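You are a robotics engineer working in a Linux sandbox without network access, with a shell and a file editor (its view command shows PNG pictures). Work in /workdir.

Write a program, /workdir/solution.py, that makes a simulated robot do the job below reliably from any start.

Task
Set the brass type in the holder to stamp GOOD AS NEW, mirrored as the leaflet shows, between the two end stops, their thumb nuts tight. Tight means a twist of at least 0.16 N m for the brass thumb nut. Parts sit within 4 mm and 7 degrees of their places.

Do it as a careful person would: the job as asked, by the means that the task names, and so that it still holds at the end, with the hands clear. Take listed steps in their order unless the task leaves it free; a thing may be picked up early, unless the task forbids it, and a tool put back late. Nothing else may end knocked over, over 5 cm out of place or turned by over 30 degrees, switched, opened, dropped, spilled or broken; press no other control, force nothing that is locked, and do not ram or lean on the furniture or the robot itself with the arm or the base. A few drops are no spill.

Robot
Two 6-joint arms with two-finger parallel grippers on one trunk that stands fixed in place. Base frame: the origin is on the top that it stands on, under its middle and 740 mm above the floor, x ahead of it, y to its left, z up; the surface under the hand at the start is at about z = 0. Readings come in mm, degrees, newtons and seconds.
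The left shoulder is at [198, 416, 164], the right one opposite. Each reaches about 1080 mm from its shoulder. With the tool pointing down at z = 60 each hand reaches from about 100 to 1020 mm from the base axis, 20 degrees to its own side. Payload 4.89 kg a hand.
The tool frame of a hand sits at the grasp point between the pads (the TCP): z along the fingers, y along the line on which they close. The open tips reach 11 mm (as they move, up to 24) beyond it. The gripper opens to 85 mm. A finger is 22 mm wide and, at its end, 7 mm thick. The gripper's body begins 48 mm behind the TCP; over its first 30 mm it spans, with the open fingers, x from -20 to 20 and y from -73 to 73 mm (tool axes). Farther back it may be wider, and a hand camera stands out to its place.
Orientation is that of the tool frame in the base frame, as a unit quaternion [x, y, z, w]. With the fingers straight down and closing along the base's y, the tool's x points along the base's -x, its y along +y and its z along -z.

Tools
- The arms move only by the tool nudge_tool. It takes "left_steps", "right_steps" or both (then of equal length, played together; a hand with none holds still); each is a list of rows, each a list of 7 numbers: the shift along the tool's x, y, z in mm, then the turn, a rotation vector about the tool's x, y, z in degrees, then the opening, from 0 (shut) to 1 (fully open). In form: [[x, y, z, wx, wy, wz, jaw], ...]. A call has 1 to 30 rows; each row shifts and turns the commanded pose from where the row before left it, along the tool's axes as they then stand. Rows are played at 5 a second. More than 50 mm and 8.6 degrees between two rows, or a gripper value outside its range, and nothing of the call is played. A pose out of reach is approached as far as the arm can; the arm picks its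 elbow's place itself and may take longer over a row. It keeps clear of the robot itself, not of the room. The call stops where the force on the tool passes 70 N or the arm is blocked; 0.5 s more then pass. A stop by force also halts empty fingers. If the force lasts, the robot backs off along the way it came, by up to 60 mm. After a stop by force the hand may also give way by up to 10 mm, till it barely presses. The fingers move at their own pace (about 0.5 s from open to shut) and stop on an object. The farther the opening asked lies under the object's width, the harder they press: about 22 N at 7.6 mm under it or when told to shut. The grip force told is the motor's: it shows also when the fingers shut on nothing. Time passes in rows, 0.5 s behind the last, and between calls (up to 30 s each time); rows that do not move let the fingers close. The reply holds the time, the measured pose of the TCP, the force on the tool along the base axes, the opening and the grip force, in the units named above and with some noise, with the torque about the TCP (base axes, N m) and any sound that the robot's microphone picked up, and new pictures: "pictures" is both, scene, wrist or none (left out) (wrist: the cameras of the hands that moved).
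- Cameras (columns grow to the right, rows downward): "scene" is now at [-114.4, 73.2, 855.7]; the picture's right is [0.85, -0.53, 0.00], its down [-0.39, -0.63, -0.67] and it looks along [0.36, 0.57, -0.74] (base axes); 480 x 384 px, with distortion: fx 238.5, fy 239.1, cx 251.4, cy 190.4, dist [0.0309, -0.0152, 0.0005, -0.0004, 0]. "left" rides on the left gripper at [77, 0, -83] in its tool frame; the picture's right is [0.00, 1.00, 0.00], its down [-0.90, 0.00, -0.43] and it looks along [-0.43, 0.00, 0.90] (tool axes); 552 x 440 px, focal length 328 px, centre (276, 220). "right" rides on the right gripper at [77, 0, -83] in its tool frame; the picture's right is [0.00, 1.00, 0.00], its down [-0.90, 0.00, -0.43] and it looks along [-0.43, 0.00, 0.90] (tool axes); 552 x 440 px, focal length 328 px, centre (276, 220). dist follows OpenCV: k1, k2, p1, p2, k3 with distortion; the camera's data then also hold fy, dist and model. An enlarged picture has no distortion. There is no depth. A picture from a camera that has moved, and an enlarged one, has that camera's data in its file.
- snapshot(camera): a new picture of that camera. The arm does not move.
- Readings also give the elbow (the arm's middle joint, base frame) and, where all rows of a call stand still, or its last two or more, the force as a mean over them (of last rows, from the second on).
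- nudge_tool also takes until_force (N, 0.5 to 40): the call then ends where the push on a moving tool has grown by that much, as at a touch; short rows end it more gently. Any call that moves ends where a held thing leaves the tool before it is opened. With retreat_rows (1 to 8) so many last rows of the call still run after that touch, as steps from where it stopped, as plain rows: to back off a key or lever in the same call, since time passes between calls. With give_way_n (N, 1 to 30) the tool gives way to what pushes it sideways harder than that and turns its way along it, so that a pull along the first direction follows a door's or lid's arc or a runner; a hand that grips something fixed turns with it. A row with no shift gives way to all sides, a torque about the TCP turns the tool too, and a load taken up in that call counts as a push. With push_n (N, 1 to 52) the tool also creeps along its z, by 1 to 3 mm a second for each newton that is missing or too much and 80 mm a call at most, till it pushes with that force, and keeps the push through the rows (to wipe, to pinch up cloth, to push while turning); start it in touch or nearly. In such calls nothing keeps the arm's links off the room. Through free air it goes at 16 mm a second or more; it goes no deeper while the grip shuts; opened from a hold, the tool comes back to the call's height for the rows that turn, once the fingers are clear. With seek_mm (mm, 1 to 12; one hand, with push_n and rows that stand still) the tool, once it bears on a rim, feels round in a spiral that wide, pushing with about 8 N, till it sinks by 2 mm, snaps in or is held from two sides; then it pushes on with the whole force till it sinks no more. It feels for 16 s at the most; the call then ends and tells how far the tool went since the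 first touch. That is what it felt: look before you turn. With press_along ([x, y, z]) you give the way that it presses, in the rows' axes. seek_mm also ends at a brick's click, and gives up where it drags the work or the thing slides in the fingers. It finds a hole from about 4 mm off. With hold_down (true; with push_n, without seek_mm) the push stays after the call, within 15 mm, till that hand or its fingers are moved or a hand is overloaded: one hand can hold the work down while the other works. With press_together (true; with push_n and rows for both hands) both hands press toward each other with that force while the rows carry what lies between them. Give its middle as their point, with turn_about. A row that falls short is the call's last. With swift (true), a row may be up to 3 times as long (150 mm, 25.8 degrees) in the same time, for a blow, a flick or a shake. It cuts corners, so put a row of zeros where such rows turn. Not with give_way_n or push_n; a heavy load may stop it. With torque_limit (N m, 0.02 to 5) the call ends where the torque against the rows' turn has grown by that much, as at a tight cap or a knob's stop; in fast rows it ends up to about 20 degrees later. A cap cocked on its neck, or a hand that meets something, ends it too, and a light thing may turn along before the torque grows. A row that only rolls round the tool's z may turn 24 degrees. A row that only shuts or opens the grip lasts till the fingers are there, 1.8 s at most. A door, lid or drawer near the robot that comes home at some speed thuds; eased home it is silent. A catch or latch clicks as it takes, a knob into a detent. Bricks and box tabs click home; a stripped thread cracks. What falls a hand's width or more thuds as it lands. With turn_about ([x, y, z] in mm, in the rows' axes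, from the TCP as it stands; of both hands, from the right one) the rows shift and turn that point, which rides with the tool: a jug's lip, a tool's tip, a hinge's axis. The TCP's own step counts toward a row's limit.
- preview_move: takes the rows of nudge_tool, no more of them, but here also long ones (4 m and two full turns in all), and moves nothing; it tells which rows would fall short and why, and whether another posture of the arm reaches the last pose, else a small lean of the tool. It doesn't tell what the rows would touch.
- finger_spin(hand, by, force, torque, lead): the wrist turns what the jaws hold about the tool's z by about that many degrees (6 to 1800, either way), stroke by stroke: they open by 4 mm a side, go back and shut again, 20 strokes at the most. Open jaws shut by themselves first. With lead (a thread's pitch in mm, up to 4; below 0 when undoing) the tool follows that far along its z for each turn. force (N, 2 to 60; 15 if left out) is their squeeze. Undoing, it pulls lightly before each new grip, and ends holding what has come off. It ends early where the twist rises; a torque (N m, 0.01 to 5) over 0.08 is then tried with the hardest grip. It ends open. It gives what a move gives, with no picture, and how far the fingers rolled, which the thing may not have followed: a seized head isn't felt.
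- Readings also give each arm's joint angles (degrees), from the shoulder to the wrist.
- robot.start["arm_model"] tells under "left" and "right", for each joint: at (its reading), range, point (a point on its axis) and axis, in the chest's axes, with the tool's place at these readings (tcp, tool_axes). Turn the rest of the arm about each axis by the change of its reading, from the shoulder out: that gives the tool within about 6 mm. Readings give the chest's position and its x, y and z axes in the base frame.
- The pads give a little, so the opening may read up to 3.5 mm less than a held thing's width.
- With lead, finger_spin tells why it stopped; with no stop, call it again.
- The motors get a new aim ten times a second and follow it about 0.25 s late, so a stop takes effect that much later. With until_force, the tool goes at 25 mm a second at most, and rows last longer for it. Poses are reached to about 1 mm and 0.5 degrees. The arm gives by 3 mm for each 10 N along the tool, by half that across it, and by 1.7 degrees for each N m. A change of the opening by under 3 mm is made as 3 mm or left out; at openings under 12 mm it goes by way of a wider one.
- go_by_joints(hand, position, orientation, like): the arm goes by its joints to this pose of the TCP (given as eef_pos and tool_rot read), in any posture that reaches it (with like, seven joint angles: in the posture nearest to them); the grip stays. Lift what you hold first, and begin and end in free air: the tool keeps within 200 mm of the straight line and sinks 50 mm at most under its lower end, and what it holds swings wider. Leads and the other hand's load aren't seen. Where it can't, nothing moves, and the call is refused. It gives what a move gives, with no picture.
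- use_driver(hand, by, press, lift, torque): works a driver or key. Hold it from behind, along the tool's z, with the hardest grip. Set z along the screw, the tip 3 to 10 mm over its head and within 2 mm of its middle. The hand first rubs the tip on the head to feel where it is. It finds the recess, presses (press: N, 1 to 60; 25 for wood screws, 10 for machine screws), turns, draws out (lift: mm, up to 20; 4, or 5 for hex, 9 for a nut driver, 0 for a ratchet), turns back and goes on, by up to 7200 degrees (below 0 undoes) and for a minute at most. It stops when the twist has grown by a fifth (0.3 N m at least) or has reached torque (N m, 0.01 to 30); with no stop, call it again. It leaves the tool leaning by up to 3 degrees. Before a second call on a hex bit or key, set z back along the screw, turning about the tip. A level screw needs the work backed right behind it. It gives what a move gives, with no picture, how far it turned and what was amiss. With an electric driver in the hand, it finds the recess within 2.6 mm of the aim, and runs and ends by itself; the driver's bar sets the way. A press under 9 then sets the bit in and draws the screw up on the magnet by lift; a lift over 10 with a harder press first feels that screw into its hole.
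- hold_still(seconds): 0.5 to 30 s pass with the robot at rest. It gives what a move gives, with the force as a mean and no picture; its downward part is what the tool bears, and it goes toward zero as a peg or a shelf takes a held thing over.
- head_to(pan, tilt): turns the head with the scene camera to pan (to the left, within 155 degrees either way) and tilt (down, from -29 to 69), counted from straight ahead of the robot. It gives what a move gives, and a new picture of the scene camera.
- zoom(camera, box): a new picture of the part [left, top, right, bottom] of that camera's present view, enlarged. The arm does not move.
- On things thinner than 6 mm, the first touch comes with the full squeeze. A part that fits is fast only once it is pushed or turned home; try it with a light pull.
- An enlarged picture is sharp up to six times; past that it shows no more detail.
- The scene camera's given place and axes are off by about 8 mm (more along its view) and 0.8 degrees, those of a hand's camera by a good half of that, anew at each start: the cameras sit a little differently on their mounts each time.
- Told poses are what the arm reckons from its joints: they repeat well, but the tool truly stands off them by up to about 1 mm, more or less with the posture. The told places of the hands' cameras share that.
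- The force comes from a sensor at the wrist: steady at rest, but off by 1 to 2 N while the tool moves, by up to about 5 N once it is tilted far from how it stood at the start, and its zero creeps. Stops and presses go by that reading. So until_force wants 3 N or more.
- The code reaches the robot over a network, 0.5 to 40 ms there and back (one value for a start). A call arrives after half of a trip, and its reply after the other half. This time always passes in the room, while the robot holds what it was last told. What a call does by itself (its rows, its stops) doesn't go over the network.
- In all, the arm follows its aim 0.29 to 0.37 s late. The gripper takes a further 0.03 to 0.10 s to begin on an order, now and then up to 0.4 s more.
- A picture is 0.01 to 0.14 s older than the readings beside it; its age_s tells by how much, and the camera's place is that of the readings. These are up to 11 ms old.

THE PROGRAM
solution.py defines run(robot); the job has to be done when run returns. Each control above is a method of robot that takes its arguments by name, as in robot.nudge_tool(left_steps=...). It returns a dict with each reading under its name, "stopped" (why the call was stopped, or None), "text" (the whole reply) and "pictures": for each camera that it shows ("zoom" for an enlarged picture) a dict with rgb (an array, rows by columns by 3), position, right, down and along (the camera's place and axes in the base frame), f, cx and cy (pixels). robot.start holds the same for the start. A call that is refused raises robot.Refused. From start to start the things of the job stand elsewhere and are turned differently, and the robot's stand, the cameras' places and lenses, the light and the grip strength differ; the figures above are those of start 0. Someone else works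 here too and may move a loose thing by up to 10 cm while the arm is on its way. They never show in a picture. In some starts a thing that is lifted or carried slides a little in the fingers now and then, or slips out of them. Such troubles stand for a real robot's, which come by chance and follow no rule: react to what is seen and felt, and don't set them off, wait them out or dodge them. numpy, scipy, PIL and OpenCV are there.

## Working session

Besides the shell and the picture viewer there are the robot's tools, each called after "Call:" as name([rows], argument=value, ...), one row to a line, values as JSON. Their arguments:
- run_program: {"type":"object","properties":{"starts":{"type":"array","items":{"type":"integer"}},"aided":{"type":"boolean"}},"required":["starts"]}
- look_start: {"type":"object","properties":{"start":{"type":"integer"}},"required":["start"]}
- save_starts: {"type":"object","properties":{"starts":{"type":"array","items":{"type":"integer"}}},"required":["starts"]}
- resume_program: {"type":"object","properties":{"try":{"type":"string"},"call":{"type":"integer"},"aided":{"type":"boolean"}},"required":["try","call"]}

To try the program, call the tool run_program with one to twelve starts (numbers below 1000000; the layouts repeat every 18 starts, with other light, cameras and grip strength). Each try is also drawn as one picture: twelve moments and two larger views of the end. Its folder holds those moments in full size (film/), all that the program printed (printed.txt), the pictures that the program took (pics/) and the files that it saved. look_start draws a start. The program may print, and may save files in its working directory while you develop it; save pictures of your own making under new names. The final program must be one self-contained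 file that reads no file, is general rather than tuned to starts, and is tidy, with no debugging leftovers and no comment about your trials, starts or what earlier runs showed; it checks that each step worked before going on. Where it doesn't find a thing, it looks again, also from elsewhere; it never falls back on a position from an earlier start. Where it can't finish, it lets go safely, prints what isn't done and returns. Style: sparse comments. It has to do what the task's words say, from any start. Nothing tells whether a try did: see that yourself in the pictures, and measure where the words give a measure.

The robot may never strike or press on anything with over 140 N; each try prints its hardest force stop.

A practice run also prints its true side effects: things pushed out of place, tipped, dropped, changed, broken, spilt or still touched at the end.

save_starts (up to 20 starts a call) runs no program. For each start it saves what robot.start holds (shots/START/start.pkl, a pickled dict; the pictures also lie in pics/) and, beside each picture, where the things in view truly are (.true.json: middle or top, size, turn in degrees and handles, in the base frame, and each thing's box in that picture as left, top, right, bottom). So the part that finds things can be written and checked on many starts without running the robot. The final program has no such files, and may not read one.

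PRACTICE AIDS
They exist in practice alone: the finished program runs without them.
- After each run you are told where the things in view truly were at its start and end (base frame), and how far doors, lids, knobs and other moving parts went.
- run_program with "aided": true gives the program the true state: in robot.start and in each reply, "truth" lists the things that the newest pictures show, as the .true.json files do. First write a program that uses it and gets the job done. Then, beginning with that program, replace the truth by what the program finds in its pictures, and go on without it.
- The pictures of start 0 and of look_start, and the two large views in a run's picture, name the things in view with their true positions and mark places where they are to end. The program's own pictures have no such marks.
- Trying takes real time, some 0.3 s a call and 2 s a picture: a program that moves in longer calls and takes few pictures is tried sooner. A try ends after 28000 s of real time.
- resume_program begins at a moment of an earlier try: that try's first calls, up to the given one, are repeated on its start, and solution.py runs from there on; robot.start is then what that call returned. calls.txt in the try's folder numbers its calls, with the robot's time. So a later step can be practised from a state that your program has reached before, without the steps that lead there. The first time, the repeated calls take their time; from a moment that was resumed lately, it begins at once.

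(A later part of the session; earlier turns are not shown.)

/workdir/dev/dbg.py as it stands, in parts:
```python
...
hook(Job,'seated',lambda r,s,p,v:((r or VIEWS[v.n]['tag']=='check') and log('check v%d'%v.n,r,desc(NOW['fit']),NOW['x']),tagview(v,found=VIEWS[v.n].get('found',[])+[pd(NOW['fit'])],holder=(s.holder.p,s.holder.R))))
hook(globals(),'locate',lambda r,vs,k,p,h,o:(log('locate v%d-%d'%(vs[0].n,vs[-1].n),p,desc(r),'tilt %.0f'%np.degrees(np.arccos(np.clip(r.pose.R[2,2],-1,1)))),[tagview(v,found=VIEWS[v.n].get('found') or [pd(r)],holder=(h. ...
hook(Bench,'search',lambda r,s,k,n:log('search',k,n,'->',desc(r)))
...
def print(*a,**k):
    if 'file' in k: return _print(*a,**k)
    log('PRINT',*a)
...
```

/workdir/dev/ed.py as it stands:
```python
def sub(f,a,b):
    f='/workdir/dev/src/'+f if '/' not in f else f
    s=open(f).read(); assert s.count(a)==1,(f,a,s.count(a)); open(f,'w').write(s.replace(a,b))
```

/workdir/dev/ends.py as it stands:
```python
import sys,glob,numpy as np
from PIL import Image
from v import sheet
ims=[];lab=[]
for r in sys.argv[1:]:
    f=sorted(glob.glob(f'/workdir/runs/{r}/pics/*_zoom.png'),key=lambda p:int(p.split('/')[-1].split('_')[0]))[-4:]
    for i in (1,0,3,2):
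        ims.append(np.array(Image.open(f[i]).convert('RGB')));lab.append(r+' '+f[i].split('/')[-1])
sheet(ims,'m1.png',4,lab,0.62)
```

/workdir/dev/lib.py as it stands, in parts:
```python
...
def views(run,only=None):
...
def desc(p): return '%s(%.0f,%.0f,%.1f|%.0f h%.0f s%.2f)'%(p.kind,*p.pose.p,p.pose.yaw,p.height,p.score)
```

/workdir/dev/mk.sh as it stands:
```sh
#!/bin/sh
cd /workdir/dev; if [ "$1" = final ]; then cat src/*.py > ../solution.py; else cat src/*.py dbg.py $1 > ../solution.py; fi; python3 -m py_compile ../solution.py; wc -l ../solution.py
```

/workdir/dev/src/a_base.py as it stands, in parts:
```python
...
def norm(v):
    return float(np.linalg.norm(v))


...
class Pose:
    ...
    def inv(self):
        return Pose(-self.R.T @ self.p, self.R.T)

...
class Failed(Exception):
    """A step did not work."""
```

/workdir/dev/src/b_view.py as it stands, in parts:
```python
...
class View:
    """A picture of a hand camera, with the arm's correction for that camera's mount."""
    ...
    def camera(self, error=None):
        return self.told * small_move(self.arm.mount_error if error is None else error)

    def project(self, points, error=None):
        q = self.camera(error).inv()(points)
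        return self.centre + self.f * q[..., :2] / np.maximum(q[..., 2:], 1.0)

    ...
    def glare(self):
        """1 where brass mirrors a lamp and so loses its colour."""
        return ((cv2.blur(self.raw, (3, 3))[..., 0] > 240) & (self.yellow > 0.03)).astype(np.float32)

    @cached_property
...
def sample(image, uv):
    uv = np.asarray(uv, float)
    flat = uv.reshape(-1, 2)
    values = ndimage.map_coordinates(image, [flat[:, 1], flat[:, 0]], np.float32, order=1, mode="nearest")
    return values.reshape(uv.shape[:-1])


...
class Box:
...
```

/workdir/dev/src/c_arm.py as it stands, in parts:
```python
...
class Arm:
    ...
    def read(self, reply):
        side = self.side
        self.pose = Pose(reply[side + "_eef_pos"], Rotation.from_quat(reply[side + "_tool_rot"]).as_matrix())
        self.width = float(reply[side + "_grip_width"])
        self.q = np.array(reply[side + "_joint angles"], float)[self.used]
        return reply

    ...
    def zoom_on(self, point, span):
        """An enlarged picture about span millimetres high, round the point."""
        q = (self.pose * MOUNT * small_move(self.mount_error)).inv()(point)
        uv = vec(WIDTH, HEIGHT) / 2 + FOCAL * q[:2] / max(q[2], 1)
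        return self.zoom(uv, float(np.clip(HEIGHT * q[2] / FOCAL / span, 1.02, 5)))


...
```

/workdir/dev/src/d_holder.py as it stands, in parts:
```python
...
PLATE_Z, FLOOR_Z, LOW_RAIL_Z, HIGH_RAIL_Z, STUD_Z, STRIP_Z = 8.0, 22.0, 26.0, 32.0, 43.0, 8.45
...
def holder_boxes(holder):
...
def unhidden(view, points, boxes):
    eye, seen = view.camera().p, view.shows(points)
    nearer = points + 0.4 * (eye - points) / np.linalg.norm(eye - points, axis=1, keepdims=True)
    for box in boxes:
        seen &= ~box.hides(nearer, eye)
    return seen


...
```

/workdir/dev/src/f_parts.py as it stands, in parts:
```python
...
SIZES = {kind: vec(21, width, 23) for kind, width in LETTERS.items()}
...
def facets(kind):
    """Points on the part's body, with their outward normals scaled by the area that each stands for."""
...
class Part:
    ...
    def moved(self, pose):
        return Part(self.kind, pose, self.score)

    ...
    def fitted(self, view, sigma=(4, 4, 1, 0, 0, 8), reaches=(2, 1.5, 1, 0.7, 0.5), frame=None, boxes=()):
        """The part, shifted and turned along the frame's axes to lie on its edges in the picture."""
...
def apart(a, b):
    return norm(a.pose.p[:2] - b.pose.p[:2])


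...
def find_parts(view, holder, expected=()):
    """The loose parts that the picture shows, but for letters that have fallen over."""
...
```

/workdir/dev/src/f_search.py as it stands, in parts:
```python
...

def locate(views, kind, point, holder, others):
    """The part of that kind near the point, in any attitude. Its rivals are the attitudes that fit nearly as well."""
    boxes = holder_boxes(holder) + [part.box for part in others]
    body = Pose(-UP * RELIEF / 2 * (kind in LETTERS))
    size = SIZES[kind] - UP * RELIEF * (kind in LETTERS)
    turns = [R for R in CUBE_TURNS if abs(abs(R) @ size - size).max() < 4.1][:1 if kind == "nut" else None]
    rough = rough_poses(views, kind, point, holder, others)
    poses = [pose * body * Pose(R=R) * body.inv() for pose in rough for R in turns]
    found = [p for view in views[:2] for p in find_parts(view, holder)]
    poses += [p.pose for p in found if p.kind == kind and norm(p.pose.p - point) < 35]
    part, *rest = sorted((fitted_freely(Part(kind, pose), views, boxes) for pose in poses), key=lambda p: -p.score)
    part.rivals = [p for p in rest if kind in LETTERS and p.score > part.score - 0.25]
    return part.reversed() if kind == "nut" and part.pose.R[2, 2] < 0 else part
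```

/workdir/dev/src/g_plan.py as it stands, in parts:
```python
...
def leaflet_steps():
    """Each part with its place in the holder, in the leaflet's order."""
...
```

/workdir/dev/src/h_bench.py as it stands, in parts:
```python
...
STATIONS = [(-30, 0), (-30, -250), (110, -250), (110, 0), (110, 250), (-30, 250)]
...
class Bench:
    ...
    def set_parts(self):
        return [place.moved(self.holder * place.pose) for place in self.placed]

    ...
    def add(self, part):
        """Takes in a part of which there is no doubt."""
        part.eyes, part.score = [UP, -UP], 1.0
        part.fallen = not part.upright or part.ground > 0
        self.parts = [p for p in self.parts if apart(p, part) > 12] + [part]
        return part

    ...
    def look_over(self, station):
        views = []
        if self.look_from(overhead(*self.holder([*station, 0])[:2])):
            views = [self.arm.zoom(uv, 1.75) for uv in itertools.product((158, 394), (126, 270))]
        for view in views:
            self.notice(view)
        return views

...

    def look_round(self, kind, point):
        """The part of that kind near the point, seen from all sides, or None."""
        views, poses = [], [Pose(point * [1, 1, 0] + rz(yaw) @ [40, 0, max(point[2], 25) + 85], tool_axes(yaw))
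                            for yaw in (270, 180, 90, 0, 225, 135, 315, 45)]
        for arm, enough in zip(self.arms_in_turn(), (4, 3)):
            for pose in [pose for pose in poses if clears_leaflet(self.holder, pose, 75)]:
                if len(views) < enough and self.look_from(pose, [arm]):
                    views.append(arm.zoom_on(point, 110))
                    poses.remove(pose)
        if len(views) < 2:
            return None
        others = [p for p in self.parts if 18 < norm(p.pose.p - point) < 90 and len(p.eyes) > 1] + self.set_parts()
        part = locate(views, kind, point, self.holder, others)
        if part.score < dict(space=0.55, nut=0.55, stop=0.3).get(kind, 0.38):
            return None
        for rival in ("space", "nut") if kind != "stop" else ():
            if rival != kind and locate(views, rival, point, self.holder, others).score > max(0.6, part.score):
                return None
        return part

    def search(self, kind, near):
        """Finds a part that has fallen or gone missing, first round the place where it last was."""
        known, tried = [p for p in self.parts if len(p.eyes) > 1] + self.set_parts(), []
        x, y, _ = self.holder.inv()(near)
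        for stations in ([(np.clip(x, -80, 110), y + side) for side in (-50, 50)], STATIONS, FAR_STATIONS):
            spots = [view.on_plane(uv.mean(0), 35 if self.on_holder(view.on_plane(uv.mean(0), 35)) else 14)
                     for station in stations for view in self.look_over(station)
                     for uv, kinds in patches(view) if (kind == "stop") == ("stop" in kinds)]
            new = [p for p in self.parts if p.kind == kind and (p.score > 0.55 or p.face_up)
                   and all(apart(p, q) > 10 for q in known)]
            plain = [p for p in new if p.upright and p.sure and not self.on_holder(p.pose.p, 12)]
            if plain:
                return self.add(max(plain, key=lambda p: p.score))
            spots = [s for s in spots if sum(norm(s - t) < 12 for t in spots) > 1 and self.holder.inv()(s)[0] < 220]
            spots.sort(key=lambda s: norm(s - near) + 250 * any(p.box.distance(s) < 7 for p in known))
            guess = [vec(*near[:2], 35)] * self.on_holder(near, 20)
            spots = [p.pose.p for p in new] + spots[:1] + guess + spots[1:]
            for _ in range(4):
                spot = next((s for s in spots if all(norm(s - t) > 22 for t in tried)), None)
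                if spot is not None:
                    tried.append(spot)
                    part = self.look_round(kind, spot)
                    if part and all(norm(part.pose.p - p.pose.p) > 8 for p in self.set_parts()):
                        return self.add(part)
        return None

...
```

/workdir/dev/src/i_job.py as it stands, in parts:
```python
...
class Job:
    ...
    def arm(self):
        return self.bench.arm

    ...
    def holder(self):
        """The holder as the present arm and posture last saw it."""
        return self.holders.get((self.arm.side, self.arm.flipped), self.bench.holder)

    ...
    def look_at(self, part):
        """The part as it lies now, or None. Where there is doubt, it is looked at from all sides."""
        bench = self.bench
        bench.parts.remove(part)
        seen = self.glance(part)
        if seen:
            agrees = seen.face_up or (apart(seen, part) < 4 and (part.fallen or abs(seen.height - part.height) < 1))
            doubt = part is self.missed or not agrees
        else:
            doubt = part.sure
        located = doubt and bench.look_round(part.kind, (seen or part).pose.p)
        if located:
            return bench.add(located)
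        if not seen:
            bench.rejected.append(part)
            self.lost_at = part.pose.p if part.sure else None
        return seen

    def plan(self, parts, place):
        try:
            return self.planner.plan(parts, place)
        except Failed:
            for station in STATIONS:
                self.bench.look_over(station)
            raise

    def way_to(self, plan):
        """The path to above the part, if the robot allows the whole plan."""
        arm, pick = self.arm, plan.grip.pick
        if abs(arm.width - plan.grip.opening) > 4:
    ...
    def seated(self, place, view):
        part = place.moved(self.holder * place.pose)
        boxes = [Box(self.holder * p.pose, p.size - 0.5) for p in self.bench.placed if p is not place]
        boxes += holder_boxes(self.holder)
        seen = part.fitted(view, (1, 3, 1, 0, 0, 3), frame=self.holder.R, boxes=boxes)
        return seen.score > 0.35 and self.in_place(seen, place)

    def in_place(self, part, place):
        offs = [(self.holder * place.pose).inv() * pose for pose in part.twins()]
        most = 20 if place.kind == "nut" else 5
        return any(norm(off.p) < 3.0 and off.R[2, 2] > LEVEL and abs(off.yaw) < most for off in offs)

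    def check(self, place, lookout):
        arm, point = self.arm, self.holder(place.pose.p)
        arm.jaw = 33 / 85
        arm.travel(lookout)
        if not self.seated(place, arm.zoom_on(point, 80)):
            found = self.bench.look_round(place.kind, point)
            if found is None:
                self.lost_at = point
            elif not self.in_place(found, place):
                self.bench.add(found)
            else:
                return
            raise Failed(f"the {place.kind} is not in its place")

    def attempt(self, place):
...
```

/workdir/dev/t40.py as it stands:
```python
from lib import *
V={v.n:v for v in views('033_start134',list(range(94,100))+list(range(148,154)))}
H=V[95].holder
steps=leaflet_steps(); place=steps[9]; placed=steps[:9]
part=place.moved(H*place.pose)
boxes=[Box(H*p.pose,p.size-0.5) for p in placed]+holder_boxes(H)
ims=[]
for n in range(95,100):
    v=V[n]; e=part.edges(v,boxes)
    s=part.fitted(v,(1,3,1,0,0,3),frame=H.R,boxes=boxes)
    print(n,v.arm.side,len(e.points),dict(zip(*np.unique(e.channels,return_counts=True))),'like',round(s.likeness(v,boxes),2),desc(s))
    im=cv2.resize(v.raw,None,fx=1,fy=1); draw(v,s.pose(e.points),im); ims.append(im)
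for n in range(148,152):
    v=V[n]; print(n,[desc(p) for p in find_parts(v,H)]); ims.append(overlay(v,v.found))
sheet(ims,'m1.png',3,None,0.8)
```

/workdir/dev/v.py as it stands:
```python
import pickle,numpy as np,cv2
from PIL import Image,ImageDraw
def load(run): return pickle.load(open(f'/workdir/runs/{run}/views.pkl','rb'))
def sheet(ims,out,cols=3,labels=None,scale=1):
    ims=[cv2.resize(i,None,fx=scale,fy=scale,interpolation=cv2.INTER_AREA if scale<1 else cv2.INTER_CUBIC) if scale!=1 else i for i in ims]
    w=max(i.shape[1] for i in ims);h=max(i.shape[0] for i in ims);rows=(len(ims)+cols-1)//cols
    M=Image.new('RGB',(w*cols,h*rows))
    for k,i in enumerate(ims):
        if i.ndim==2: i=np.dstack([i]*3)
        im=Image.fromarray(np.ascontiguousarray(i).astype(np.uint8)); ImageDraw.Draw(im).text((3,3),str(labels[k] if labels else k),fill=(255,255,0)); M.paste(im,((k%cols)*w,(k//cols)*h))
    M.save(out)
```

View /workdir/dev/m1.png

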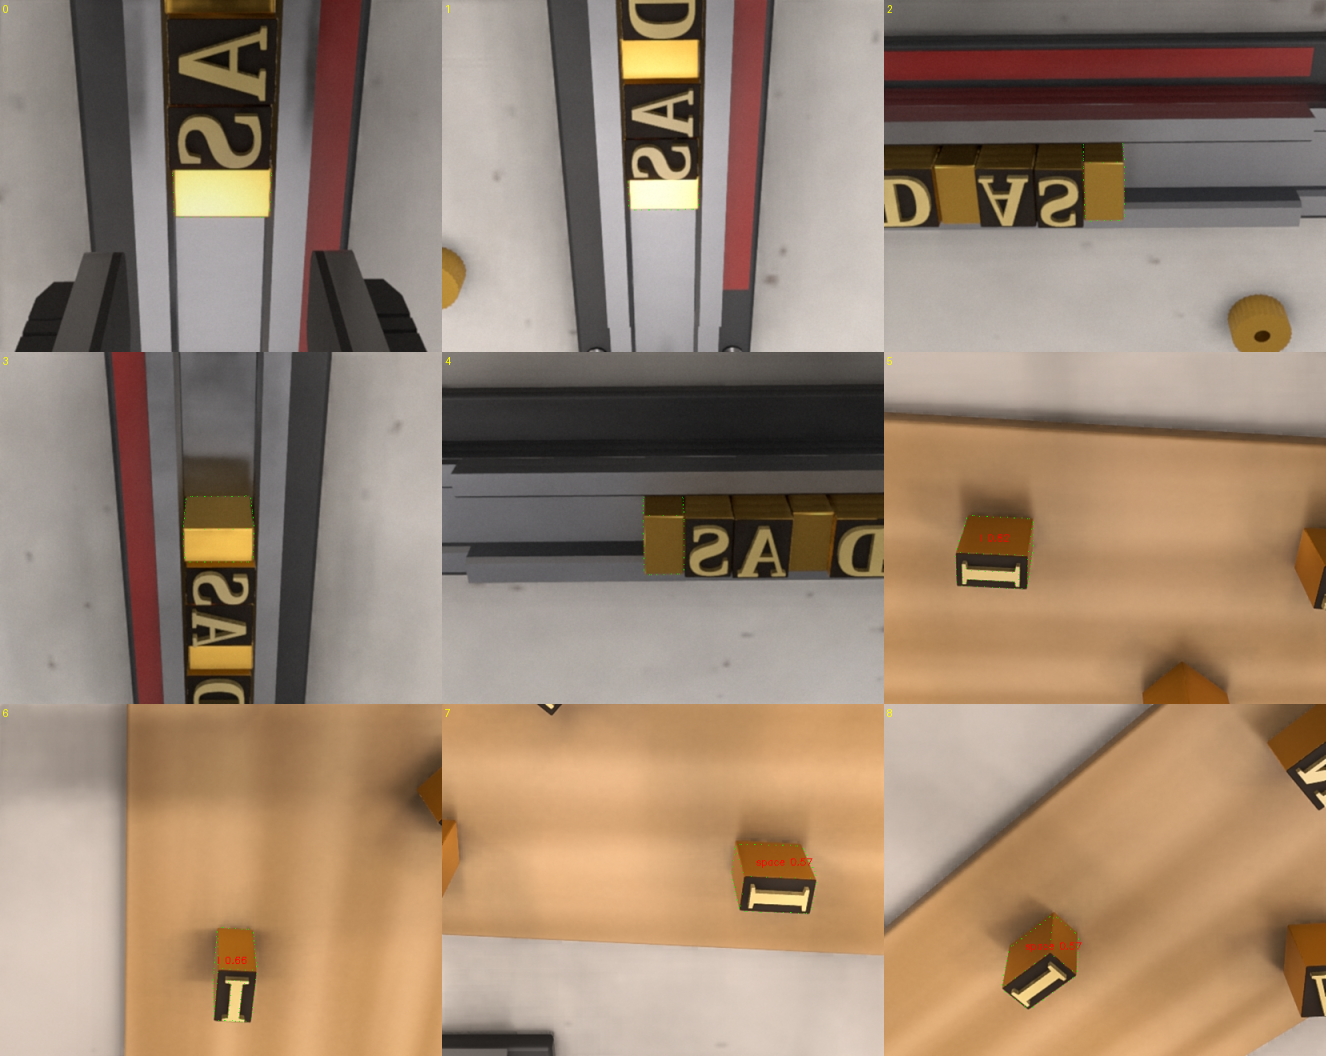

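```bash
cd /workdir/dev; cat > t41.py <<'E'
from lib import *
v=views('033_start134',[95])[0]
H=v.holder
steps=leaflet_steps(); place=steps[9]; placed=steps[:9]
part=place.moved(H*place.pose)
boxes=[Box(H*p.pose,p.size-0.5) for p in placed]+holder_boxes(H)
s=part.fitted(v,(1,3,1,0,0,3),frame=H.R,boxes=boxes)
points,normals=facets('space'); eye=s.pose.inv()(v.camera().p)
facing = normals @ eye > 0.3 * norm(eye) * np.linalg.norm(normals, axis=1)
seen=facing&unhidden(v,s.pose(points),boxes)
uv=v.project(s.pose(points[seen]))
np.set_printoptions(linewidth=200,precision=2,suppress=True)
print(v.arm.white)
print(np.c_[points[seen],sample(v.yellow,uv),sample(v.glare,uv),v.raw[uv[:,1].astype(int),uv[:,0].astype(int)]])
E
python3 t41.py; cat ../runs/02[0-7]_start*/log.txt | grep " check v" | awk '{split($5,a,"("); k=a[1]; for(i=1;i<=NF;i++) if($i~/^s[0-9]/){s=substr($i,2,4)}; print k,$4,s}' | sort -k1,1 -k3,3n | awk '{k=$1; if(c[k]++<10) o[k]=o[k]" "substr($2,1,1)$3} END{for(k in o) print k,c[k],o[k]}'
```

```text
[0.95 0.99 1.02]
[[ -8.4   -2.4    9.5    0.42   1.   240.   218.   124.  ]
 [ -8.4    0.     9.5    0.38   0.84 241.   224.   135.  ]
 [ -8.4    2.4    9.5    0.34   0.   240.   229.   143.  ]
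 [ -8.4    4.8    9.5    0.34   0.04 242.   231.   146.  ]
 [ -4.2   -2.4    9.5    0.35   0.2  240.   226.   139.  ]
 [ -4.2    0.     9.5    0.3    0.   237.   231.   151.  ]
 [ -4.2    2.4    9.5    0.26   0.87 242.   235.   162.  ]
 [ -4.2    4.8    9.5    0.25   0.   244.   240.   169.  ]
 [  0.    -2.4    9.5    0.3    0.   240.   233.   152.  ]
 [  0.     0.     9.5    0.24   0.   240.   237.   166.  ]
 [  0.     2.4    9.5    0.19   0.   240.   238.   178.  ]
 [  0.     4.8    9.5    0.19   0.85 240.   236.   178.  ]
 [  4.2   -2.4    9.5    0.29   0.   241.   235.   155.  ]
 [  4.2    0.     9.5    0.23   0.   239.   237.   168.  ]
 [  4.2    2.4    9.5    0.18   0.   239.   236.   178.  ]
 [  4.2    4.8    9.5    0.16   1.   242.   239.   187.  ]
 [  8.4   -2.4    9.5    0.3    0.02 239.   231.   149.  ]
 [  8.4    0.     9.5    0.26   0.   238.   235.   161.  ]
 [  8.4    2.4    9.5    0.21   0.   239.   238.   174.  ]
 [  8.4    4.8    9.5    0.19   0.09 241.   239.   178.  ]]
N 52  T0.60 T0.66 T0.66 T0.67 T0.68 T0.72 T0.72 T0.74 T0.75 T0.76
A 52  T0.67 T0.70 T0.72 T0.72 T0.74 T0.77 T0.78 T0.78 T0.81 T0.82
O 104  T0.73 T0.73 T0.76 T0.77 T0.78 T0.78 T0.79 T0.80 T0.80 T0.80
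nut 108  T0.43 T0.44 T0.48 T0.59 T0.62 T0.68 T0.70 T0.73 T0.76 T0.77
D 52  T0.77 T0.77 T0.78 T0.78 T0.79 T0.80 T0.82 T0.82 T0.83 T0.84
E 52  T0.70 T0.74 T0.75 T0.76 T0.77 T0.81 T0.82 T0.82 T0.83 T0.84
S 52  T0.58 T0.66 T0.67 T0.67 T0.67 T0.69 T0.72 T0.72 T0.79 T0.79
G 52  T0.75 T0.78 T0.81 T0.81 T0.81 T0.82 T0.82 T0.83 T0.84 T0.85
space 52  T0.42 T0.44 T0.50 T0.50 T0.52 T0.52 T0.52 T0.52 T0.52 T0.54
W 52  T0.74 T0.78 T0.81 T0.82 T0.82 T0.83 T0.84 T0.85 T0.86 T0.86
stop 53  T0.43 T0.46 T0.48 T0.48 T0.49 T0.49 T0.49 T0.51 T0.52 T0.52
```

```bash
cd /workdir/dev; cat > t42.py <<'E'
import glob,pickle,cv2,numpy as np
out=[]
for d in sorted(glob.glob('/workdir/runs/02[0-7]_start*/views.pkl'))+glob.glob('/workdir/runs/033*/views.pkl'):
    V=pickle.load(open(d,'rb')); m={}
    for v in V:
        if v['tag'] in('check','aim','inspect') and 'jpg' in v:
            im=cv2.blur(cv2.imdecode(v['jpg'],1),(7,7)).reshape(-1,3); m.setdefault(v['side'],[]).append(im.max(0))
    out.append(d.split('/')[-2][4:].replace('start','')+':'+' '.join('%s%s'%(k[0],tuple(np.max(x,0).tolist())) for k,x in m.items()))
print('\n'.join(out))
E
python3 t42.py | paste - - | column -t -s$'\t' | head -40
```

```text
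bash: column: command not found
```

```bash
cd /workdir/dev; python3 t42.py | paste - - 
```

```text
27:	27:
21:l(220, 199, 189) r(255, 255, 255)	36:l(176, 162, 168)
45:l(208, 165, 153) r(255, 246, 247)	49:l(190, 187, 182) r(255, 254, 250)
32:l(250, 241, 241)	33:l(255, 255, 255)
34:l(255, 253, 250)	39:l(188, 156, 149) r(255, 247, 237)
54:l(255, 254, 255)	100:l(191, 187, 178) r(255, 255, 246)
101:l(209, 172, 163) r(255, 255, 255)	102:l(225, 210, 211) r(255, 255, 255)
103:l(255, 246, 240) r(255, 255, 255)	104:l(255, 255, 255)
105:l(255, 255, 255)	106:l(255, 244, 239)
107:l(177, 171, 161) r(255, 255, 255)	109:l(255, 255, 255) r(243, 184, 162)
110:l(235, 200, 184) r(255, 255, 255)	111:l(193, 189, 180) r(214, 210, 199)
112:l(255, 242, 204) r(255, 255, 255)	108:l(251, 246, 239)
113:l(255, 231, 222) r(255, 255, 255)	114:l(187, 161, 134) r(255, 255, 255)
115:l(205, 204, 196) r(255, 255, 255)	116:l(255, 254, 240) r(255, 255, 254)
117:l(229, 220, 223) r(255, 251, 248)	134:l(255, 251, 207) r(242, 240, 186)
```

```bash
cd /workdir/dev; cp -r src src_bak_032; python3 - <<'E'
from ed import sub
sub('h_bench.py','''    def look_round(self, kind, point):
        """The part of that kind near the point, seen from all sides, or None."""
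        views, poses''','''    def look_round(self, point):
        """Pictures of the point from all sides."""
        views, poses''')
sub('h_bench.py','''                    poses.remove(pose)
        if len(views) < 2:
            return None
        others = [p for p in self.parts if 18 < norm(p.pose.p - point) < 90 and len(p.eyes) > 1] + self.set_parts()
        part = locate(views, kind, point, self.holder, others)
        if part.score < dict(space=0.55, nut=0.55, stop=0.3).get(kind, 0.38):
            return None
        for rival in ("space", "nut") if kind != "stop" else ():
            if rival != kind and locate(views, rival, point, self.holder, others).score > max(0.6, part.score):
                return None
        return part
''','''                    poses.remove(pose)
        return views

    def identify(self, views, kind, point):
        """The part of that kind near the point, or None if there is none or another kind fits better."""
        if len(views) < 2:
            return None
        others = [p for p in self.parts if 18 < norm(p.pose.p - point) < 90 and len(p.eyes) > 1] + self.set_parts()
        found = [p for view in views[:2] for p in find_parts(view, self.holder)]
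        part = locate(views, kind, point, self.holder, others, found)
        if part.score < dict(space=0.55, nut=0.55, stop=0.3).get(kind, 0.38):
            return None
        rivals = [p for p in found if p.face_up and p.kind != kind and norm(p.pose.p - part.pose.p) < 8]
        if kind != "stop":
            rivals += [locate(views, k, point, self.holder, others, found) for k in ("space", "nut") if k != kind]
        return None if any(p.score > max(0.6, part.score) for p in rivals) else part
''')
sub('h_bench.py','part = self.look_round(kind, spot)','part = self.identify(self.look_round(spot), kind, spot)')
sub('f_search.py','def locate(views, kind, point, holder, others):','def locate(views, kind, point, holder, others, found):')
sub('f_search.py','''    found = [p for view in views[:2] for p in find_parts(view, holder)]
    poses += [p.pose for p in found if p.kind == kind and norm(p.pose.p - point) < 35]
''','''    in_channel = [holder * Pose([0, holder.inv()(point)[1] + y, FLOOR_Z + SIZES[kind][2] / 2]) for y in (-5, 0, 5)]
    poses += [pose for pose in [p.pose for p in found if p.kind == kind] + in_channel if norm(pose.p - point) < 35]
''')
sub('i_job.py','''        located = doubt and bench.look_round(part.kind, (seen or part).pose.p)
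''','''        point = (seen or part).pose.p
        located = doubt and bench.identify(bench.look_round(point), part.kind, point)
''')
sub('i_job.py','''        except Failed:
            for station in STATIONS:
                self.bench.look_over(station)
            raise
''','''        except Failed:
            if parts[0].fallen:
                self.bench.parts.remove(parts[0])
                self.lost_at = parts[0].pose.p
            for station in STATIONS:
                self.bench.look_over(station)
            raise
''')
sub('i_job.py','''        if not self.seated(place, arm.zoom_on(point, 80)):
            found = self.bench.look_round(place.kind, point)
            if found is None:
                self.lost_at = point
            elif not self.in_place(found, place):
                self.bench.add(found)
            else:
                return
            raise Failed(f"the {place.kind} is not in its place")
''','''        if self.seated(place, arm.zoom_on(point, 80)):
            return
        views = self.bench.look_round(point)
        if 2 * sum(self.seated(place, view) for view in views) > len(views):
            return
        found = self.bench.identify(views, place.kind, point)
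        if found is None:
            self.lost_at = point
        elif self.in_place(found, place):
            return
        else:
            self.bench.add(found)
        raise Failed(f"the {place.kind} is not in its place")
''')
E
sed -i 's/lambda r,vs,k,p,h,o:(log(/lambda r,vs,k,p,h,o,f:(log(/' dbg.py; grep -n "look_round" src/*.py x*.py | cut -c1-140; grep -n "def search" -A8 src/h_bench.py
```

```text
src/h_bench.py:151:    def look_round(self, point):
src/h_bench.py:197:                    part = self.identify(self.look_round(spot), kind, spot)
src/i_job.py:72:        located = doubt and bench.identify(bench.look_round(point), part.kind, point)
src/i_job.py:331:        views = self.bench.look_round(point)
176:    def search(self, kind, near):
177-        """Finds a part that has fallen or gone missing, first round the place where it last was."""
178-        known, tried = [p for p in self.parts if len(p.eyes) > 1] + self.set_parts(), []
179-        x, y, _ = self.holder.inv()(near)
180-        for stations in ([(np.clip(x, -80, 110), y + side) for side in (-50, 50)], STATIONS, FAR_STATIONS):
181-            spots = [view.on_plane(uv.mean(0), 35 if self.on_holder(view.on_plane(uv.mean(0), 35)) else 14)
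182-                     for station in stations for view in self.look_over(station)
183-                     for uv, kinds in patches(view) if (kind == "stop") == ("stop" in kinds)]
184-            new = [p for p in self.parts if p.kind == kind and (p.score > 0.55 or p.face_up)
```

```bash
cd /workdir/dev; python3 - <<'E'
from ed import sub
sub('i_job.py','''                self.lost_at = parts[0].pose.p
            for station in STATIONS:
                self.bench.look_over(station)
            raise
''','''                self.lost_at = parts[0].pose.p
            else:
                for station in STATIONS:
                    self.bench.look_over(station)
            raise
''')
E
cat > t43.py <<'E'
from lib import *
import sys
old=View.glare.func
def new(self):
    r,g,_=cv2.split(cv2.blur(self.raw,(3,3)))
    return (((r>240)&(self.yellow>0.03))|((r>205)&(g>0.9*r)&(self.yellow>0.12))).astype(np.float32)
for run in sys.argv[1:]:
    n=d=0
    for v in views(run,['look_over','look_at','check','take','aim']):
        a,b=old(v),new(v)
        if (b-a).sum()<150: continue
        if v.tag in('look_over','look_at') and v.holder is not None:
            n+=1
            res=[]
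            for gl in (a,b):
                v.__dict__['glare']=gl; res.append(find_parts(v,v.holder,v.expected))
            A,B=res
            gone=[p for p in A if not any(q.kind==p.kind and apart(p,q)<4 for q in B)]
            came=[p for p in B if not any(q.kind==p.kind and apart(p,q)<4 for q in A)]
            ch=[(p,q) for p in A for q in B if q.kind==p.kind and apart(p,q)<4 and abs(p.score-q.score)>.1]
            if gone or came or ch: print(run,v.n,v.tag,'gone',[desc(p) for p in gone],'came',[desc(p) for p in came],'ch',[(desc(p),round(q.score,2)) for p,q in ch],flush=True)
    print(run,'views differing',n,flush=True)
E
(timeout 560 python3 t43.py 033_start134 024_start100 024_start102 024_start104 026_start106 026_start109 027_start113 027_start115 027_start117 > o1.txt 2>&1 &  timeout 560 python3 t43.py 024_start101 024_start103 024_start105 026_start107 026_start110 026_start111 026_start112 027_start108 027_start114 027_start116 > o2.txt 2>&1; wait); cut -c1-230 o1.txt o2.txt
```

```text
033_start134 68 look_over gone ['space(363,158,6.0|-266 h12 s0.41)'] came [] ch []
033_start134 124 look_over gone [] came ['space(259,89,42.4|-183 h21 s0.44)'] ch []
033_start134 125 look_over gone [] came ['space(260,89,42.5|-1 h21 s0.50)'] ch []
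033_start134 126 look_over gone [] came [] ch [('space(259,89,42.5|-2 h21 s0.41)', 0.51)]
033_start134 130 look_over gone [] came ['space(260,82,42.5|-178 h21 s0.41)'] ch []
033_start134 138 look_over gone [] came [] ch [('space(259,89,32.5|-0 h21 s0.76)', 0.59)]
033_start134 139 look_over gone [] came ['nut(350,196,5.6|-168 h11 s0.99)'] ch []
033_start134 views differing 47
024_start100 views differing 12
024_start102 18 look_over gone [] came [] ch [('nut(424,102,5.9|12 h11 s0.70)', 0.97), ('nut(389,149,6.0|-30 h11 s0.68)', 0.99)]
024_start102 19 look_over gone [] came [] ch [('nut(424,102,5.9|12 h11 s0.70)', 0.97), ('nut(389,149,6.0|78 h11 s0.66)', 0.99)]
024_start102 views differing 26
024_start104 45 look_at gone [] came ['space(228,848,18.6|8 h21 s0.57)'] ch []
024_start104 views differing 31
026_start106 views differing 5
026_start109 views differing 3
027_start113 views differing 21
027_start115 22 look_over gone [] came ['nut(412,207,6.4|84 h11 s0.69)'] ch []
027_start115 23 look_over gone [] came ['nut(412,207,6.3|84 h11 s0.69)'] ch []
027_start115 views differing 21
027_start117 21 look_over gone [] came ['nut(437,160,5.9|-84 h11 s0.57)'] ch []
027_start117 22 look_over gone [] came ['space(250,440,17.6|22 h19 s0.41)'] ch []
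027_start117 29 look_over gone [] came [] ch [('space(373,155,9.3|59 h19 s0.75)', 0.87)]
027_start117 33 look_over gone [] came ['space(236,311,9.4|89 h19 s0.77)'] ch []
027_start117 109 look_over gone ['space(308,173,41.5|-184 h19 s0.41)'] came [] ch []
027_start117 110 look_over gone [] came ['space(308,173,41.6|-186 h19 s0.42)'] ch []
027_start117 views differing 42
024_start101 21 look_over gone [] came ['nut(335,58,5.5|78 h11 s1.00)'] ch []
024_start101 views differing 8
024_start103 13 look_over gone [] came ['space(209,-284,10.5|-219 h21 s0.42)'] ch []
024_start103 158 look_over gone [] came ['nut(332,171,5.6|72 h11 s0.90)'] ch []
024_start103 views differing 61
024_start105 27 look_over gone [] came ['space(447,339,8.0|-248 h19 s0.79)'] ch [('nut(434,391,5.8|54 h11 s0.81)', 0.98)]
024_start105 28 look_over gone [] came [] ch [('nut(434,391,6.5|-216 h11 s0.48)', 0.98)]
024_start105 33 look_over gone [] came [] ch [('space(243,490,10.8|-143 h21 s0.58)', 0.8)]
024_start105 views differing 24
026_start107 views differing 7
026_start110 28 look_over gone [] came [] ch [('nut(333,151,6.2|-12 h11 s0.66)', 0.96)]
026_start110 29 look_over gone [] came [] ch [('nut(333,151,5.8|78 h11 s0.65)', 0.96)]
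026_start110 42 look_over gone [] came [] ch [('nut(346,56,6.3|-216 h11 s0.82)', 1.0)]
026_start110 43 look_over gone [] came ['nut(346,56,5.6|-168 h11 s1.00)'] ch []
026_start110 45 look_over gone [] came ['space(344,59,10.5|-185 h21 s0.48)'] ch []
026_start110 47 look_over gone [] came [] ch [('nut(346,56,6.0|12 h11 s0.71)', 0.85)]
026_start110 views differing 36
026_start111 20 look_over gone [] came ['nut(399,78,6.1|12 h11 s0.98)'] ch []
026_start111 views differing 5
026_start112 19 look_over gone [] came [] ch [('nut(404,222,5.6|-258 h11 s0.75)', 0.9), ('nut(399,121,5.7|-12 h11 s0.43)', 0.97)]
026_start112 103 look_over gone [] came [] ch [('space(308,139,41.5|-180 h19 s0.45)', 0.56)]
026_start112 104 look_over gone [] came ['space(310,142,41.4|-3 h19 s0.43)'] ch []
026_start112 views differing 21
027_start108 29 look_over gone [] came [] ch [('space(332,665,9.3|-121 h19 s0.57)', 0.8), ('nut(348,620,6.3|78 h11 s0.47)', 0.99)]
027_start108 views differing 21
027_start114 84 look_over gone [] came ['space(362,29,6.0|-143 h12 s0.41)'] ch []
027_start114 184 look_over gone [] came [] ch [('space(310,138,31.4|0 h19 s0.81)', 0.91)]
027_start114 views differing 39
027_start116 65 look_over gone [] came ['space(329,98,8.4|16 h19 s0.44)'] ch []
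027_start116 views differing 40
```

```bash
cd /workdir/dev; python3 - <<'E'
from ed import sub
sub('b_view.py','''        return ((cv2.blur(self.raw, (3, 3))[..., 0] > 240) & (self.yellow > 0.03)).astype(np.float32)
''','''        r, g, _ = cv2.split(cv2.blur(self.raw, (3, 3)))
        washed_out = (r > 205) & (g > 0.9 * r) & (self.yellow > 0.12)
        return (washed_out | ((r > 240) & (self.yellow > 0.03))).astype(np.float32)
''')
E
cat > t44.py <<'E'
from lib import *
import sys,re
for run in sys.argv[1:]:
    log=open(glob.glob(f'/workdir/runs/{run}*/log.txt')[0]).read().split('\n')
    done=set()
    for l in log:
        m=re.search(r'locate v(\d+)-(\d+) \[(.*?)\] (\w+)\((.*)',l)
        if not m or m[1] in done: continue
        done.add(m[1]); V=views(run,list(range(int(m[1]),int(m[2])+1)))
        d=V[0].d; H=V[0].holder; others=[Part(k,Pose(p,R),s) for k,p,R,s in d['others']]
        b=Bench.__new__(Bench); b.holder=H; b.parts=[]; b.placed=[]; b.set_parts=lambda:others
        r=b.identify(V,m[4],d['p'])
        print(run[9:],m[1],m[4]+'('+m[5],'=>',r and desc(r)+' tilt %.0f'%np.degrees(np.arccos(np.clip(r.pose.R[2,2],-1,1))),flush=True)
E
(timeout 570 python3 t44.py 033_start134 026_start106 026_start109 027_start113 027_start115 027_start117 > o1.txt 2>&1 &  timeout 570 python3 t44.py 026_start107 026_start110 026_start111 026_start112 027_start108 027_start114 027_start116 > o2.txt 2>&1; wait); cut -c1-150 o1.txt o2.txt; python3 t40.py | head -5
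```

```text
134 74 A(363.5,158.4,9.0|66 h17 s0.71) tilt 90 => A(364,158,9.0|66 h17 s0.71) tilt 90
134 96 space(257.8,127.8,31.8|-267 h20 s0.37) tilt 119 => space(259,132,31.3|0 h19 s0.57) tilt 0
134 108 space(255.8,127.6,28.9|-182 h25 s0.22) tilt 87 => space(259,132,31.7|0 h19 s0.57) tilt 1
134 112 space(259.3,127.9,35.9|-150 h22 s0.38) tilt 71 => None
134 116 space(350.5,195.5,7.2|-56 h20 s0.22) tilt 106 => None
134 120 space(260.2,-33.7,38.0|-104 h28 s0.13) tilt 145 => None
134 148 space(367.9,332.9,20.1|-182 h19 s0.57) tilt 1 => None
134 160 space(339.4,103.0,12.0|1 h19 s0.59) tilt 180 => None
134 166 space(339.3,102.9,11.8|-179 h19 s0.61) tilt 180 => None
134 172 space(339.5,103.0,11.9|-179 h19 s0.59) tilt 180 => None
134 178 space(339.4,103.0,11.6|1 h19 s0.58) tilt 180 => None
134 184 space(259.2,132.7,31.3|0 h19 s0.62) tilt 1 => space(259,133,31.4|0 h19 s0.63) tilt 0
106 92 E(314.3,578.9,11.6|62 h23 s0.85) tilt 180 => E(314,579,11.6|62 h23 s0.85) tilt 180
106 113 E(258.8,681.4,29.9|-47 h16 s0.57) tilt 89 => E(259,681,29.9|-47 h16 s0.57) tilt 89
106 118 E(260.0,680.1,29.7|-261 h15 s0.53) tilt 89 => E(260,680,29.7|-261 h15 s0.53) tilt 89
106 123 E(258.5,681.4,29.8|9 h15 s0.59) tilt 89 => E(259,681,29.8|9 h15 s0.59) tilt 89
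106 128 E(258.8,681.4,29.6|-84 h16 s0.57) tilt 90 => E(259,681,29.6|-84 h16 s0.57) tilt 90
106 135 E(258.6,682.2,29.8|-100 h16 s0.64) tilt 90 => E(259,682,29.8|-100 h16 s0.64) tilt 90
109 57 G(346.3,310.5,14.1|-180 h27 s0.89) tilt 90 => G(346,310,14.1|-180 h27 s0.89) tilt 90
109 62 G(346.3,310.6,14.2|0 h27 s0.86) tilt 90 => G(346,311,14.2|0 h27 s0.86) tilt 90
109 67 G(346.4,310.5,14.1|0 h27 s0.87) tilt 90 => G(346,310,14.1|0 h27 s0.87) tilt 90
109 72 G(346.4,310.5,14.2|-179 h27 s0.90) tilt 90 => G(346,310,14.2|-179 h27 s0.90) tilt 90
109 77 G(346.6,310.6,13.8|-179 h27 s0.86) tilt 90 => G(347,311,13.8|-179 h27 s0.86) tilt 90
109 82 G(346.3,310.7,13.7|-179 h27 s0.88) tilt 90 => G(346,311,13.7|-179 h27 s0.88) tilt 90
109 87 G(346.3,310.4,14.1|-179 h27 s0.88) tilt 90 => G(346,310,14.1|-179 h27 s0.88) tilt 90
109 92 G(346.3,310.5,14.2|1 h27 s0.89) tilt 90 => G(346,310,14.2|1 h27 s0.89) tilt 90
109 97 G(346.3,310.4,14.2|1 h27 s0.88) tilt 90 => G(346,310,14.2|1 h27 s0.88) tilt 90
109 102 G(346.5,310.7,13.7|2 h27 s0.85) tilt 90 => G(346,311,13.7|2 h27 s0.85) tilt 90
109 107 G(346.3,310.4,14.0|1 h27 s0.85) tilt 90 => G(346,310,14.0|1 h27 s0.85) tilt 90
109 112 G(346.4,310.5,14.2|2 h27 s0.89) tilt 89 => G(346,311,14.2|2 h27 s0.89) tilt 89
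109 117 G(346.4,310.4,14.1|-179 h27 s0.89) tilt 90 => G(346,310,14.1|-179 h27 s0.89) tilt 90
109 122 G(346.3,310.6,13.9|1 h27 s0.87) tilt 90 => G(346,311,13.9|1 h27 s0.87) tilt 90
109 127 G(346.2,310.3,14.2|1 h27 s0.88) tilt 90 => G(346,310,14.2|1 h27 s0.88) tilt 90
109 132 G(346.4,310.5,14.1|-180 h27 s0.88) tilt 90 => G(346,311,14.1|-180 h27 s0.88) tilt 90
109 137 G(346.2,310.4,14.3|-179 h27 s0.88) tilt 90 => G(346,310,14.3|-179 h27 s0.88) tilt 90
109 142 G(346.4,310.4,14.1|-180 h27 s0.87) tilt 90 => G(346,310,14.1|-180 h27 s0.87) tilt 90
109 147 G(346.5,310.6,13.7|2 h27 s0.88) tilt 89 => G(346,311,13.7|2 h27 s0.88) tilt 89
109 152 G(346.3,310.5,14.1|-180 h27 s0.86) tilt 90 => G(346,310,14.1|-180 h27 s0.86) tilt 90
109 157 G(346.3,310.5,14.1|1 h27 s0.88) tilt 90 => G(346,310,14.1|1 h27 s0.88) tilt 90
109 162 G(346.3,310.6,14.2|0 h27 s0.88) tilt 90 => G(346,311,14.2|0 h27 s0.88) tilt 90
109 167 G(346.4,310.4,14.1|-179 h27 s0.87) tilt 90 => G(346,310,14.1|-179 h27 s0.87) tilt 90
109 172 G(346.3,310.6,13.9|-179 h27 s0.85) tilt 90 => G(346,311,13.9|-179 h27 s0.85) tilt 90
109 177 G(346.4,310.5,14.0|-181 h28 s0.86) tilt 91 => G(346,311,14.0|-181 h28 s0.86) tilt 91
109 182 G(346.3,310.4,14.2|-180 h27 s0.86) tilt 91 => G(346,310,14.2|-180 h27 s0.86) tilt 91
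109 187 G(346.3,310.5,14.2|1 h27 s0.88) tilt 90 => G(346,311,14.2|1 h27 s0.88) tilt 90
109 192 G(346.5,310.5,14.1|1 h27 s0.88) tilt 90 => G(346,310,14.1|1 h27 s0.88) tilt 90
109 197 G(346.3,310.6,13.9|-1 h27 s0.87) tilt 91 => G(346,311,13.9|-1 h27 s0.87) tilt 91
109 202 G(346.2,310.4,14.2|-181 h28 s0.84) tilt 91 => G(346,310,14.2|-181 h28 s0.84) tilt 91
109 207 G(346.4,310.4,14.0|-179 h27 s0.88) tilt 90 => G(346,310,14.0|-179 h27 s0.88) tilt 90
109 212 G(346.3,310.6,14.1|-179 h27 s0.87) tilt 90 => G(346,311,14.1|-179 h27 s0.87) tilt 90
109 217 G(346.4,310.4,13.9|1 h27 s0.87) tilt 90 => G(346,310,13.9|1 h27 s0.87) tilt 90
109 222 G(346.4,310.4,14.1|1 h27 s0.87) tilt 90 => G(346,310,14.1|1 h27 s0.87) tilt 90
109 227 G(346.4,310.5,14.1|0 h27 s0.87) tilt 90 => G(346,311,14.1|0 h27 s0.87) tilt 90
109 232 G(346.3,310.4,14.2|-179 h27 s0.87) tilt 90 => G(346,310,14.2|-179 h27 s0.87) tilt 90
109 237 G(346.4,310.6,14.2|-179 h27 s0.86) tilt 90 => G(346,311,14.2|-179 h27 s0.86) tilt 90
109 242 G(346.3,310.4,14.2|0 h27 s0.86) tilt 90 => G(346,310,14.2|0 h27 s0.86) tilt 90
109 247 G(346.2,310.5,14.0|-179 h27 s0.85) tilt 90 => G(346,310,14.0|-179 h27 s0.85) tilt 90
109 252 G(346.2,310.4,14.3|-180 h27 s0.89) tilt 90 => G(346,310,14.3|-180 h27 s0.89) tilt 90
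109 257 G(346.4,310.6,13.8|-179 h27 s0.86) tilt 90 => G(346,311,13.8|-179 h27 s0.86) tilt 90
109 262 G(346.4,310.4,14.1|1 h27 s0.87) tilt 90 => G(346,310,14.1|1 h27 s0.87) tilt 90
109 267 G(346.4,310.5,14.2|0 h27 s0.88) tilt 90 => G(346,310,14.2|0 h27 s0.88) tilt 90
109 272 G(346.4,310.6,13.8|-179 h27 s0.89) tilt 90 => G(346,311,13.8|-179 h27 s0.89) tilt 90
109 277 G(346.4,310.5,14.0|-180 h27 s0.86) tilt 91 => G(346,310,14.0|-180 h27 s0.86) tilt 91
109 282 G(346.3,310.6,14.0|0 h27 s0.86) tilt 90 => G(346,311,14.0|0 h27 s0.86) tilt 90
109 287 G(346.3,310.4,14.2|0 h27 s0.87) tilt 90 => G(346,310,14.2|0 h27 s0.87) tilt 90
109 292 G(346.4,310.7,13.7|-179 h27 s0.86) tilt 90 => G(346,311,13.7|-179 h27 s0.86) tilt 90
109 297 G(346.3,310.5,14.2|1 h27 s0.88) tilt 90 => G(346,310,14.2|1 h27 s0.88) tilt 90
109 302 G(346.3,310.6,14.1|-179 h27 s0.87) tilt 90 => G(346,311,14.1|-179 h27 s0.87) tilt 90
109 307 G(346.4,310.6,14.0|1 h27 s0.88) tilt 90 => G(346,311,14.0|1 h27 s0.88) tilt 90
109 312 G(346.3,310.5,14.1|-179 h27 s0.86) tilt 90 => G(346,310,14.1|-179 h27 s0.86) tilt 90
109 317 G(346.2,310.6,13.9|1 h27 s0.87) tilt 90 => G(346,311,13.9|1 h27 s0.87) tilt 90
109 322 G(346.4,310.6,13.8|1 h27 s0.86) tilt 90 => G(346,311,13.8|1 h27 s0.86) tilt 90
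109 327 G(346.4,310.5,14.1|-179 h27 s0.87) tilt 90 => G(346,311,14.1|-179 h27 s0.87) tilt 90
109 332 G(346.3,310.6,13.9|-179 h27 s0.88) tilt 90 => G(346,311,13.9|-179 h27 s0.88) tilt 90
109 337 G(346.3,310.5,14.0|1 h27 s0.88) tilt 90 => G(346,310,14.0|1 h27 s0.88) tilt 90
109 342 G(346.3,310.4,14.2|0 h27 s0.85) tilt 90 => G(346,310,14.2|0 h27 s0.85) tilt 90
109 347 G(346.4,310.6,13.6|-179 h27 s0.86) tilt 90 => G(346,311,13.6|-179 h27 s0.86) tilt 90
109 352 G(346.4,310.5,14.1|-180 h27 s0.86) tilt 90 => G(346,310,14.1|-180 h27 s0.86) tilt 90
107 74 A(286.6,-8.2,16.1|25 h23 s0.14) tilt 179 => None
107 78 A(383.3,286.3,8.8|-105 h18 s0.67) tilt 92 => A(383,286,8.8|-105 h18 s0.67) tilt 92
107 102 S(333.8,116.2,11.8|-1 h23 s0.81) tilt 179 => S(334,116,11.8|-1 h23 s0.81) tilt 179
111 90 N(258.9,147.2,35.5|-0 h23 s0.71) tilt 0 => N(259,147,35.5|-0 h23 s0.71) tilt 0
112 76 space(419.6,403.8,9.3|70 h19 s0.84) tilt 1 => space(420,404,9.3|70 h19 s0.84) tilt 1
112 108 E(181.9,182.9,7.5|-68 h16 s0.66) tilt 93 => E(182,183,7.5|-68 h16 s0.66) tilt 93
108 109 nut(390.1,646.9,12.3|-88 h23 s0.95) tilt 90 => nut(390,647,12.3|-88 h23 s0.95) tilt 90
108 130 nut(259.3,734.1,39.4|-116 h11 s0.93) tilt 1 => nut(259,734,39.4|-116 h11 s0.93) tilt 1
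114 90 O(361.9,30.2,11.2|82 h21 s0.64) tilt 91 => O(362,30,11.2|82 h21 s0.64) tilt 91
114 133 space(414.4,127.2,10.1|-270 h19 s0.85) tilt 180 => space(414,127,10.1|-270 h19 s0.85) tilt 180
114 165 E(444.0,-12.0,11.0|1 h21 s0.73) tilt 90 => E(444,-12,11.0|1 h21 s0.73) tilt 90
114 240 nut(302.1,137.6,28.9|-6 h24 s0.02) tilt 87 => None
114 244 nut(301.9,179.8,28.0|-174 h24 s0.01) tilt 87 => None
114 248 nut(358.0,146.5,11.9|62 h23 s0.95) tilt 90 => nut(358,146,11.9|62 h23 s0.95) tilt 90
116 93 A(253.6,364.1,20.8|-1 h23 s0.85) tilt 0 => A(254,364,20.8|-1 h23 s0.85) tilt 0
95 right 30 {np.str_('light'): np.int64(11), np.str_('yellow'): np.int64(19)} like 1.0 space(259,132,31.3|0 h19 s0.52)
96 right 28 {np.str_('light'): np.int64(10), np.str_('yellow'): np.int64(18)} like 1.0 space(259,132,31.7|0 h19 s0.44)
97 right 55 {np.str_('light'): np.int64(22), np.str_('yellow'): np.int64(33)} like 1.0 space(259,132,31.3|0 h19 s0.87)
98 right 75 {np.str_('light'): np.int64(31), np.str_('yellow'): np.int64(44)} like 1.0 space(259,132,30.8|0 h19 s0.68)
99 right 55 {np.str_('light'): np.int64(22), np.str_('yellow'): np.int64(33)} like 1.0 space(259,132,31.4|0 h19 s0.78)
```

```bash
cd /workdir/dev; awk 'length>120{print FILENAME": "FNR}' src/*.py; ./mk.sh
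```

```text
2175 ../solution.py
```

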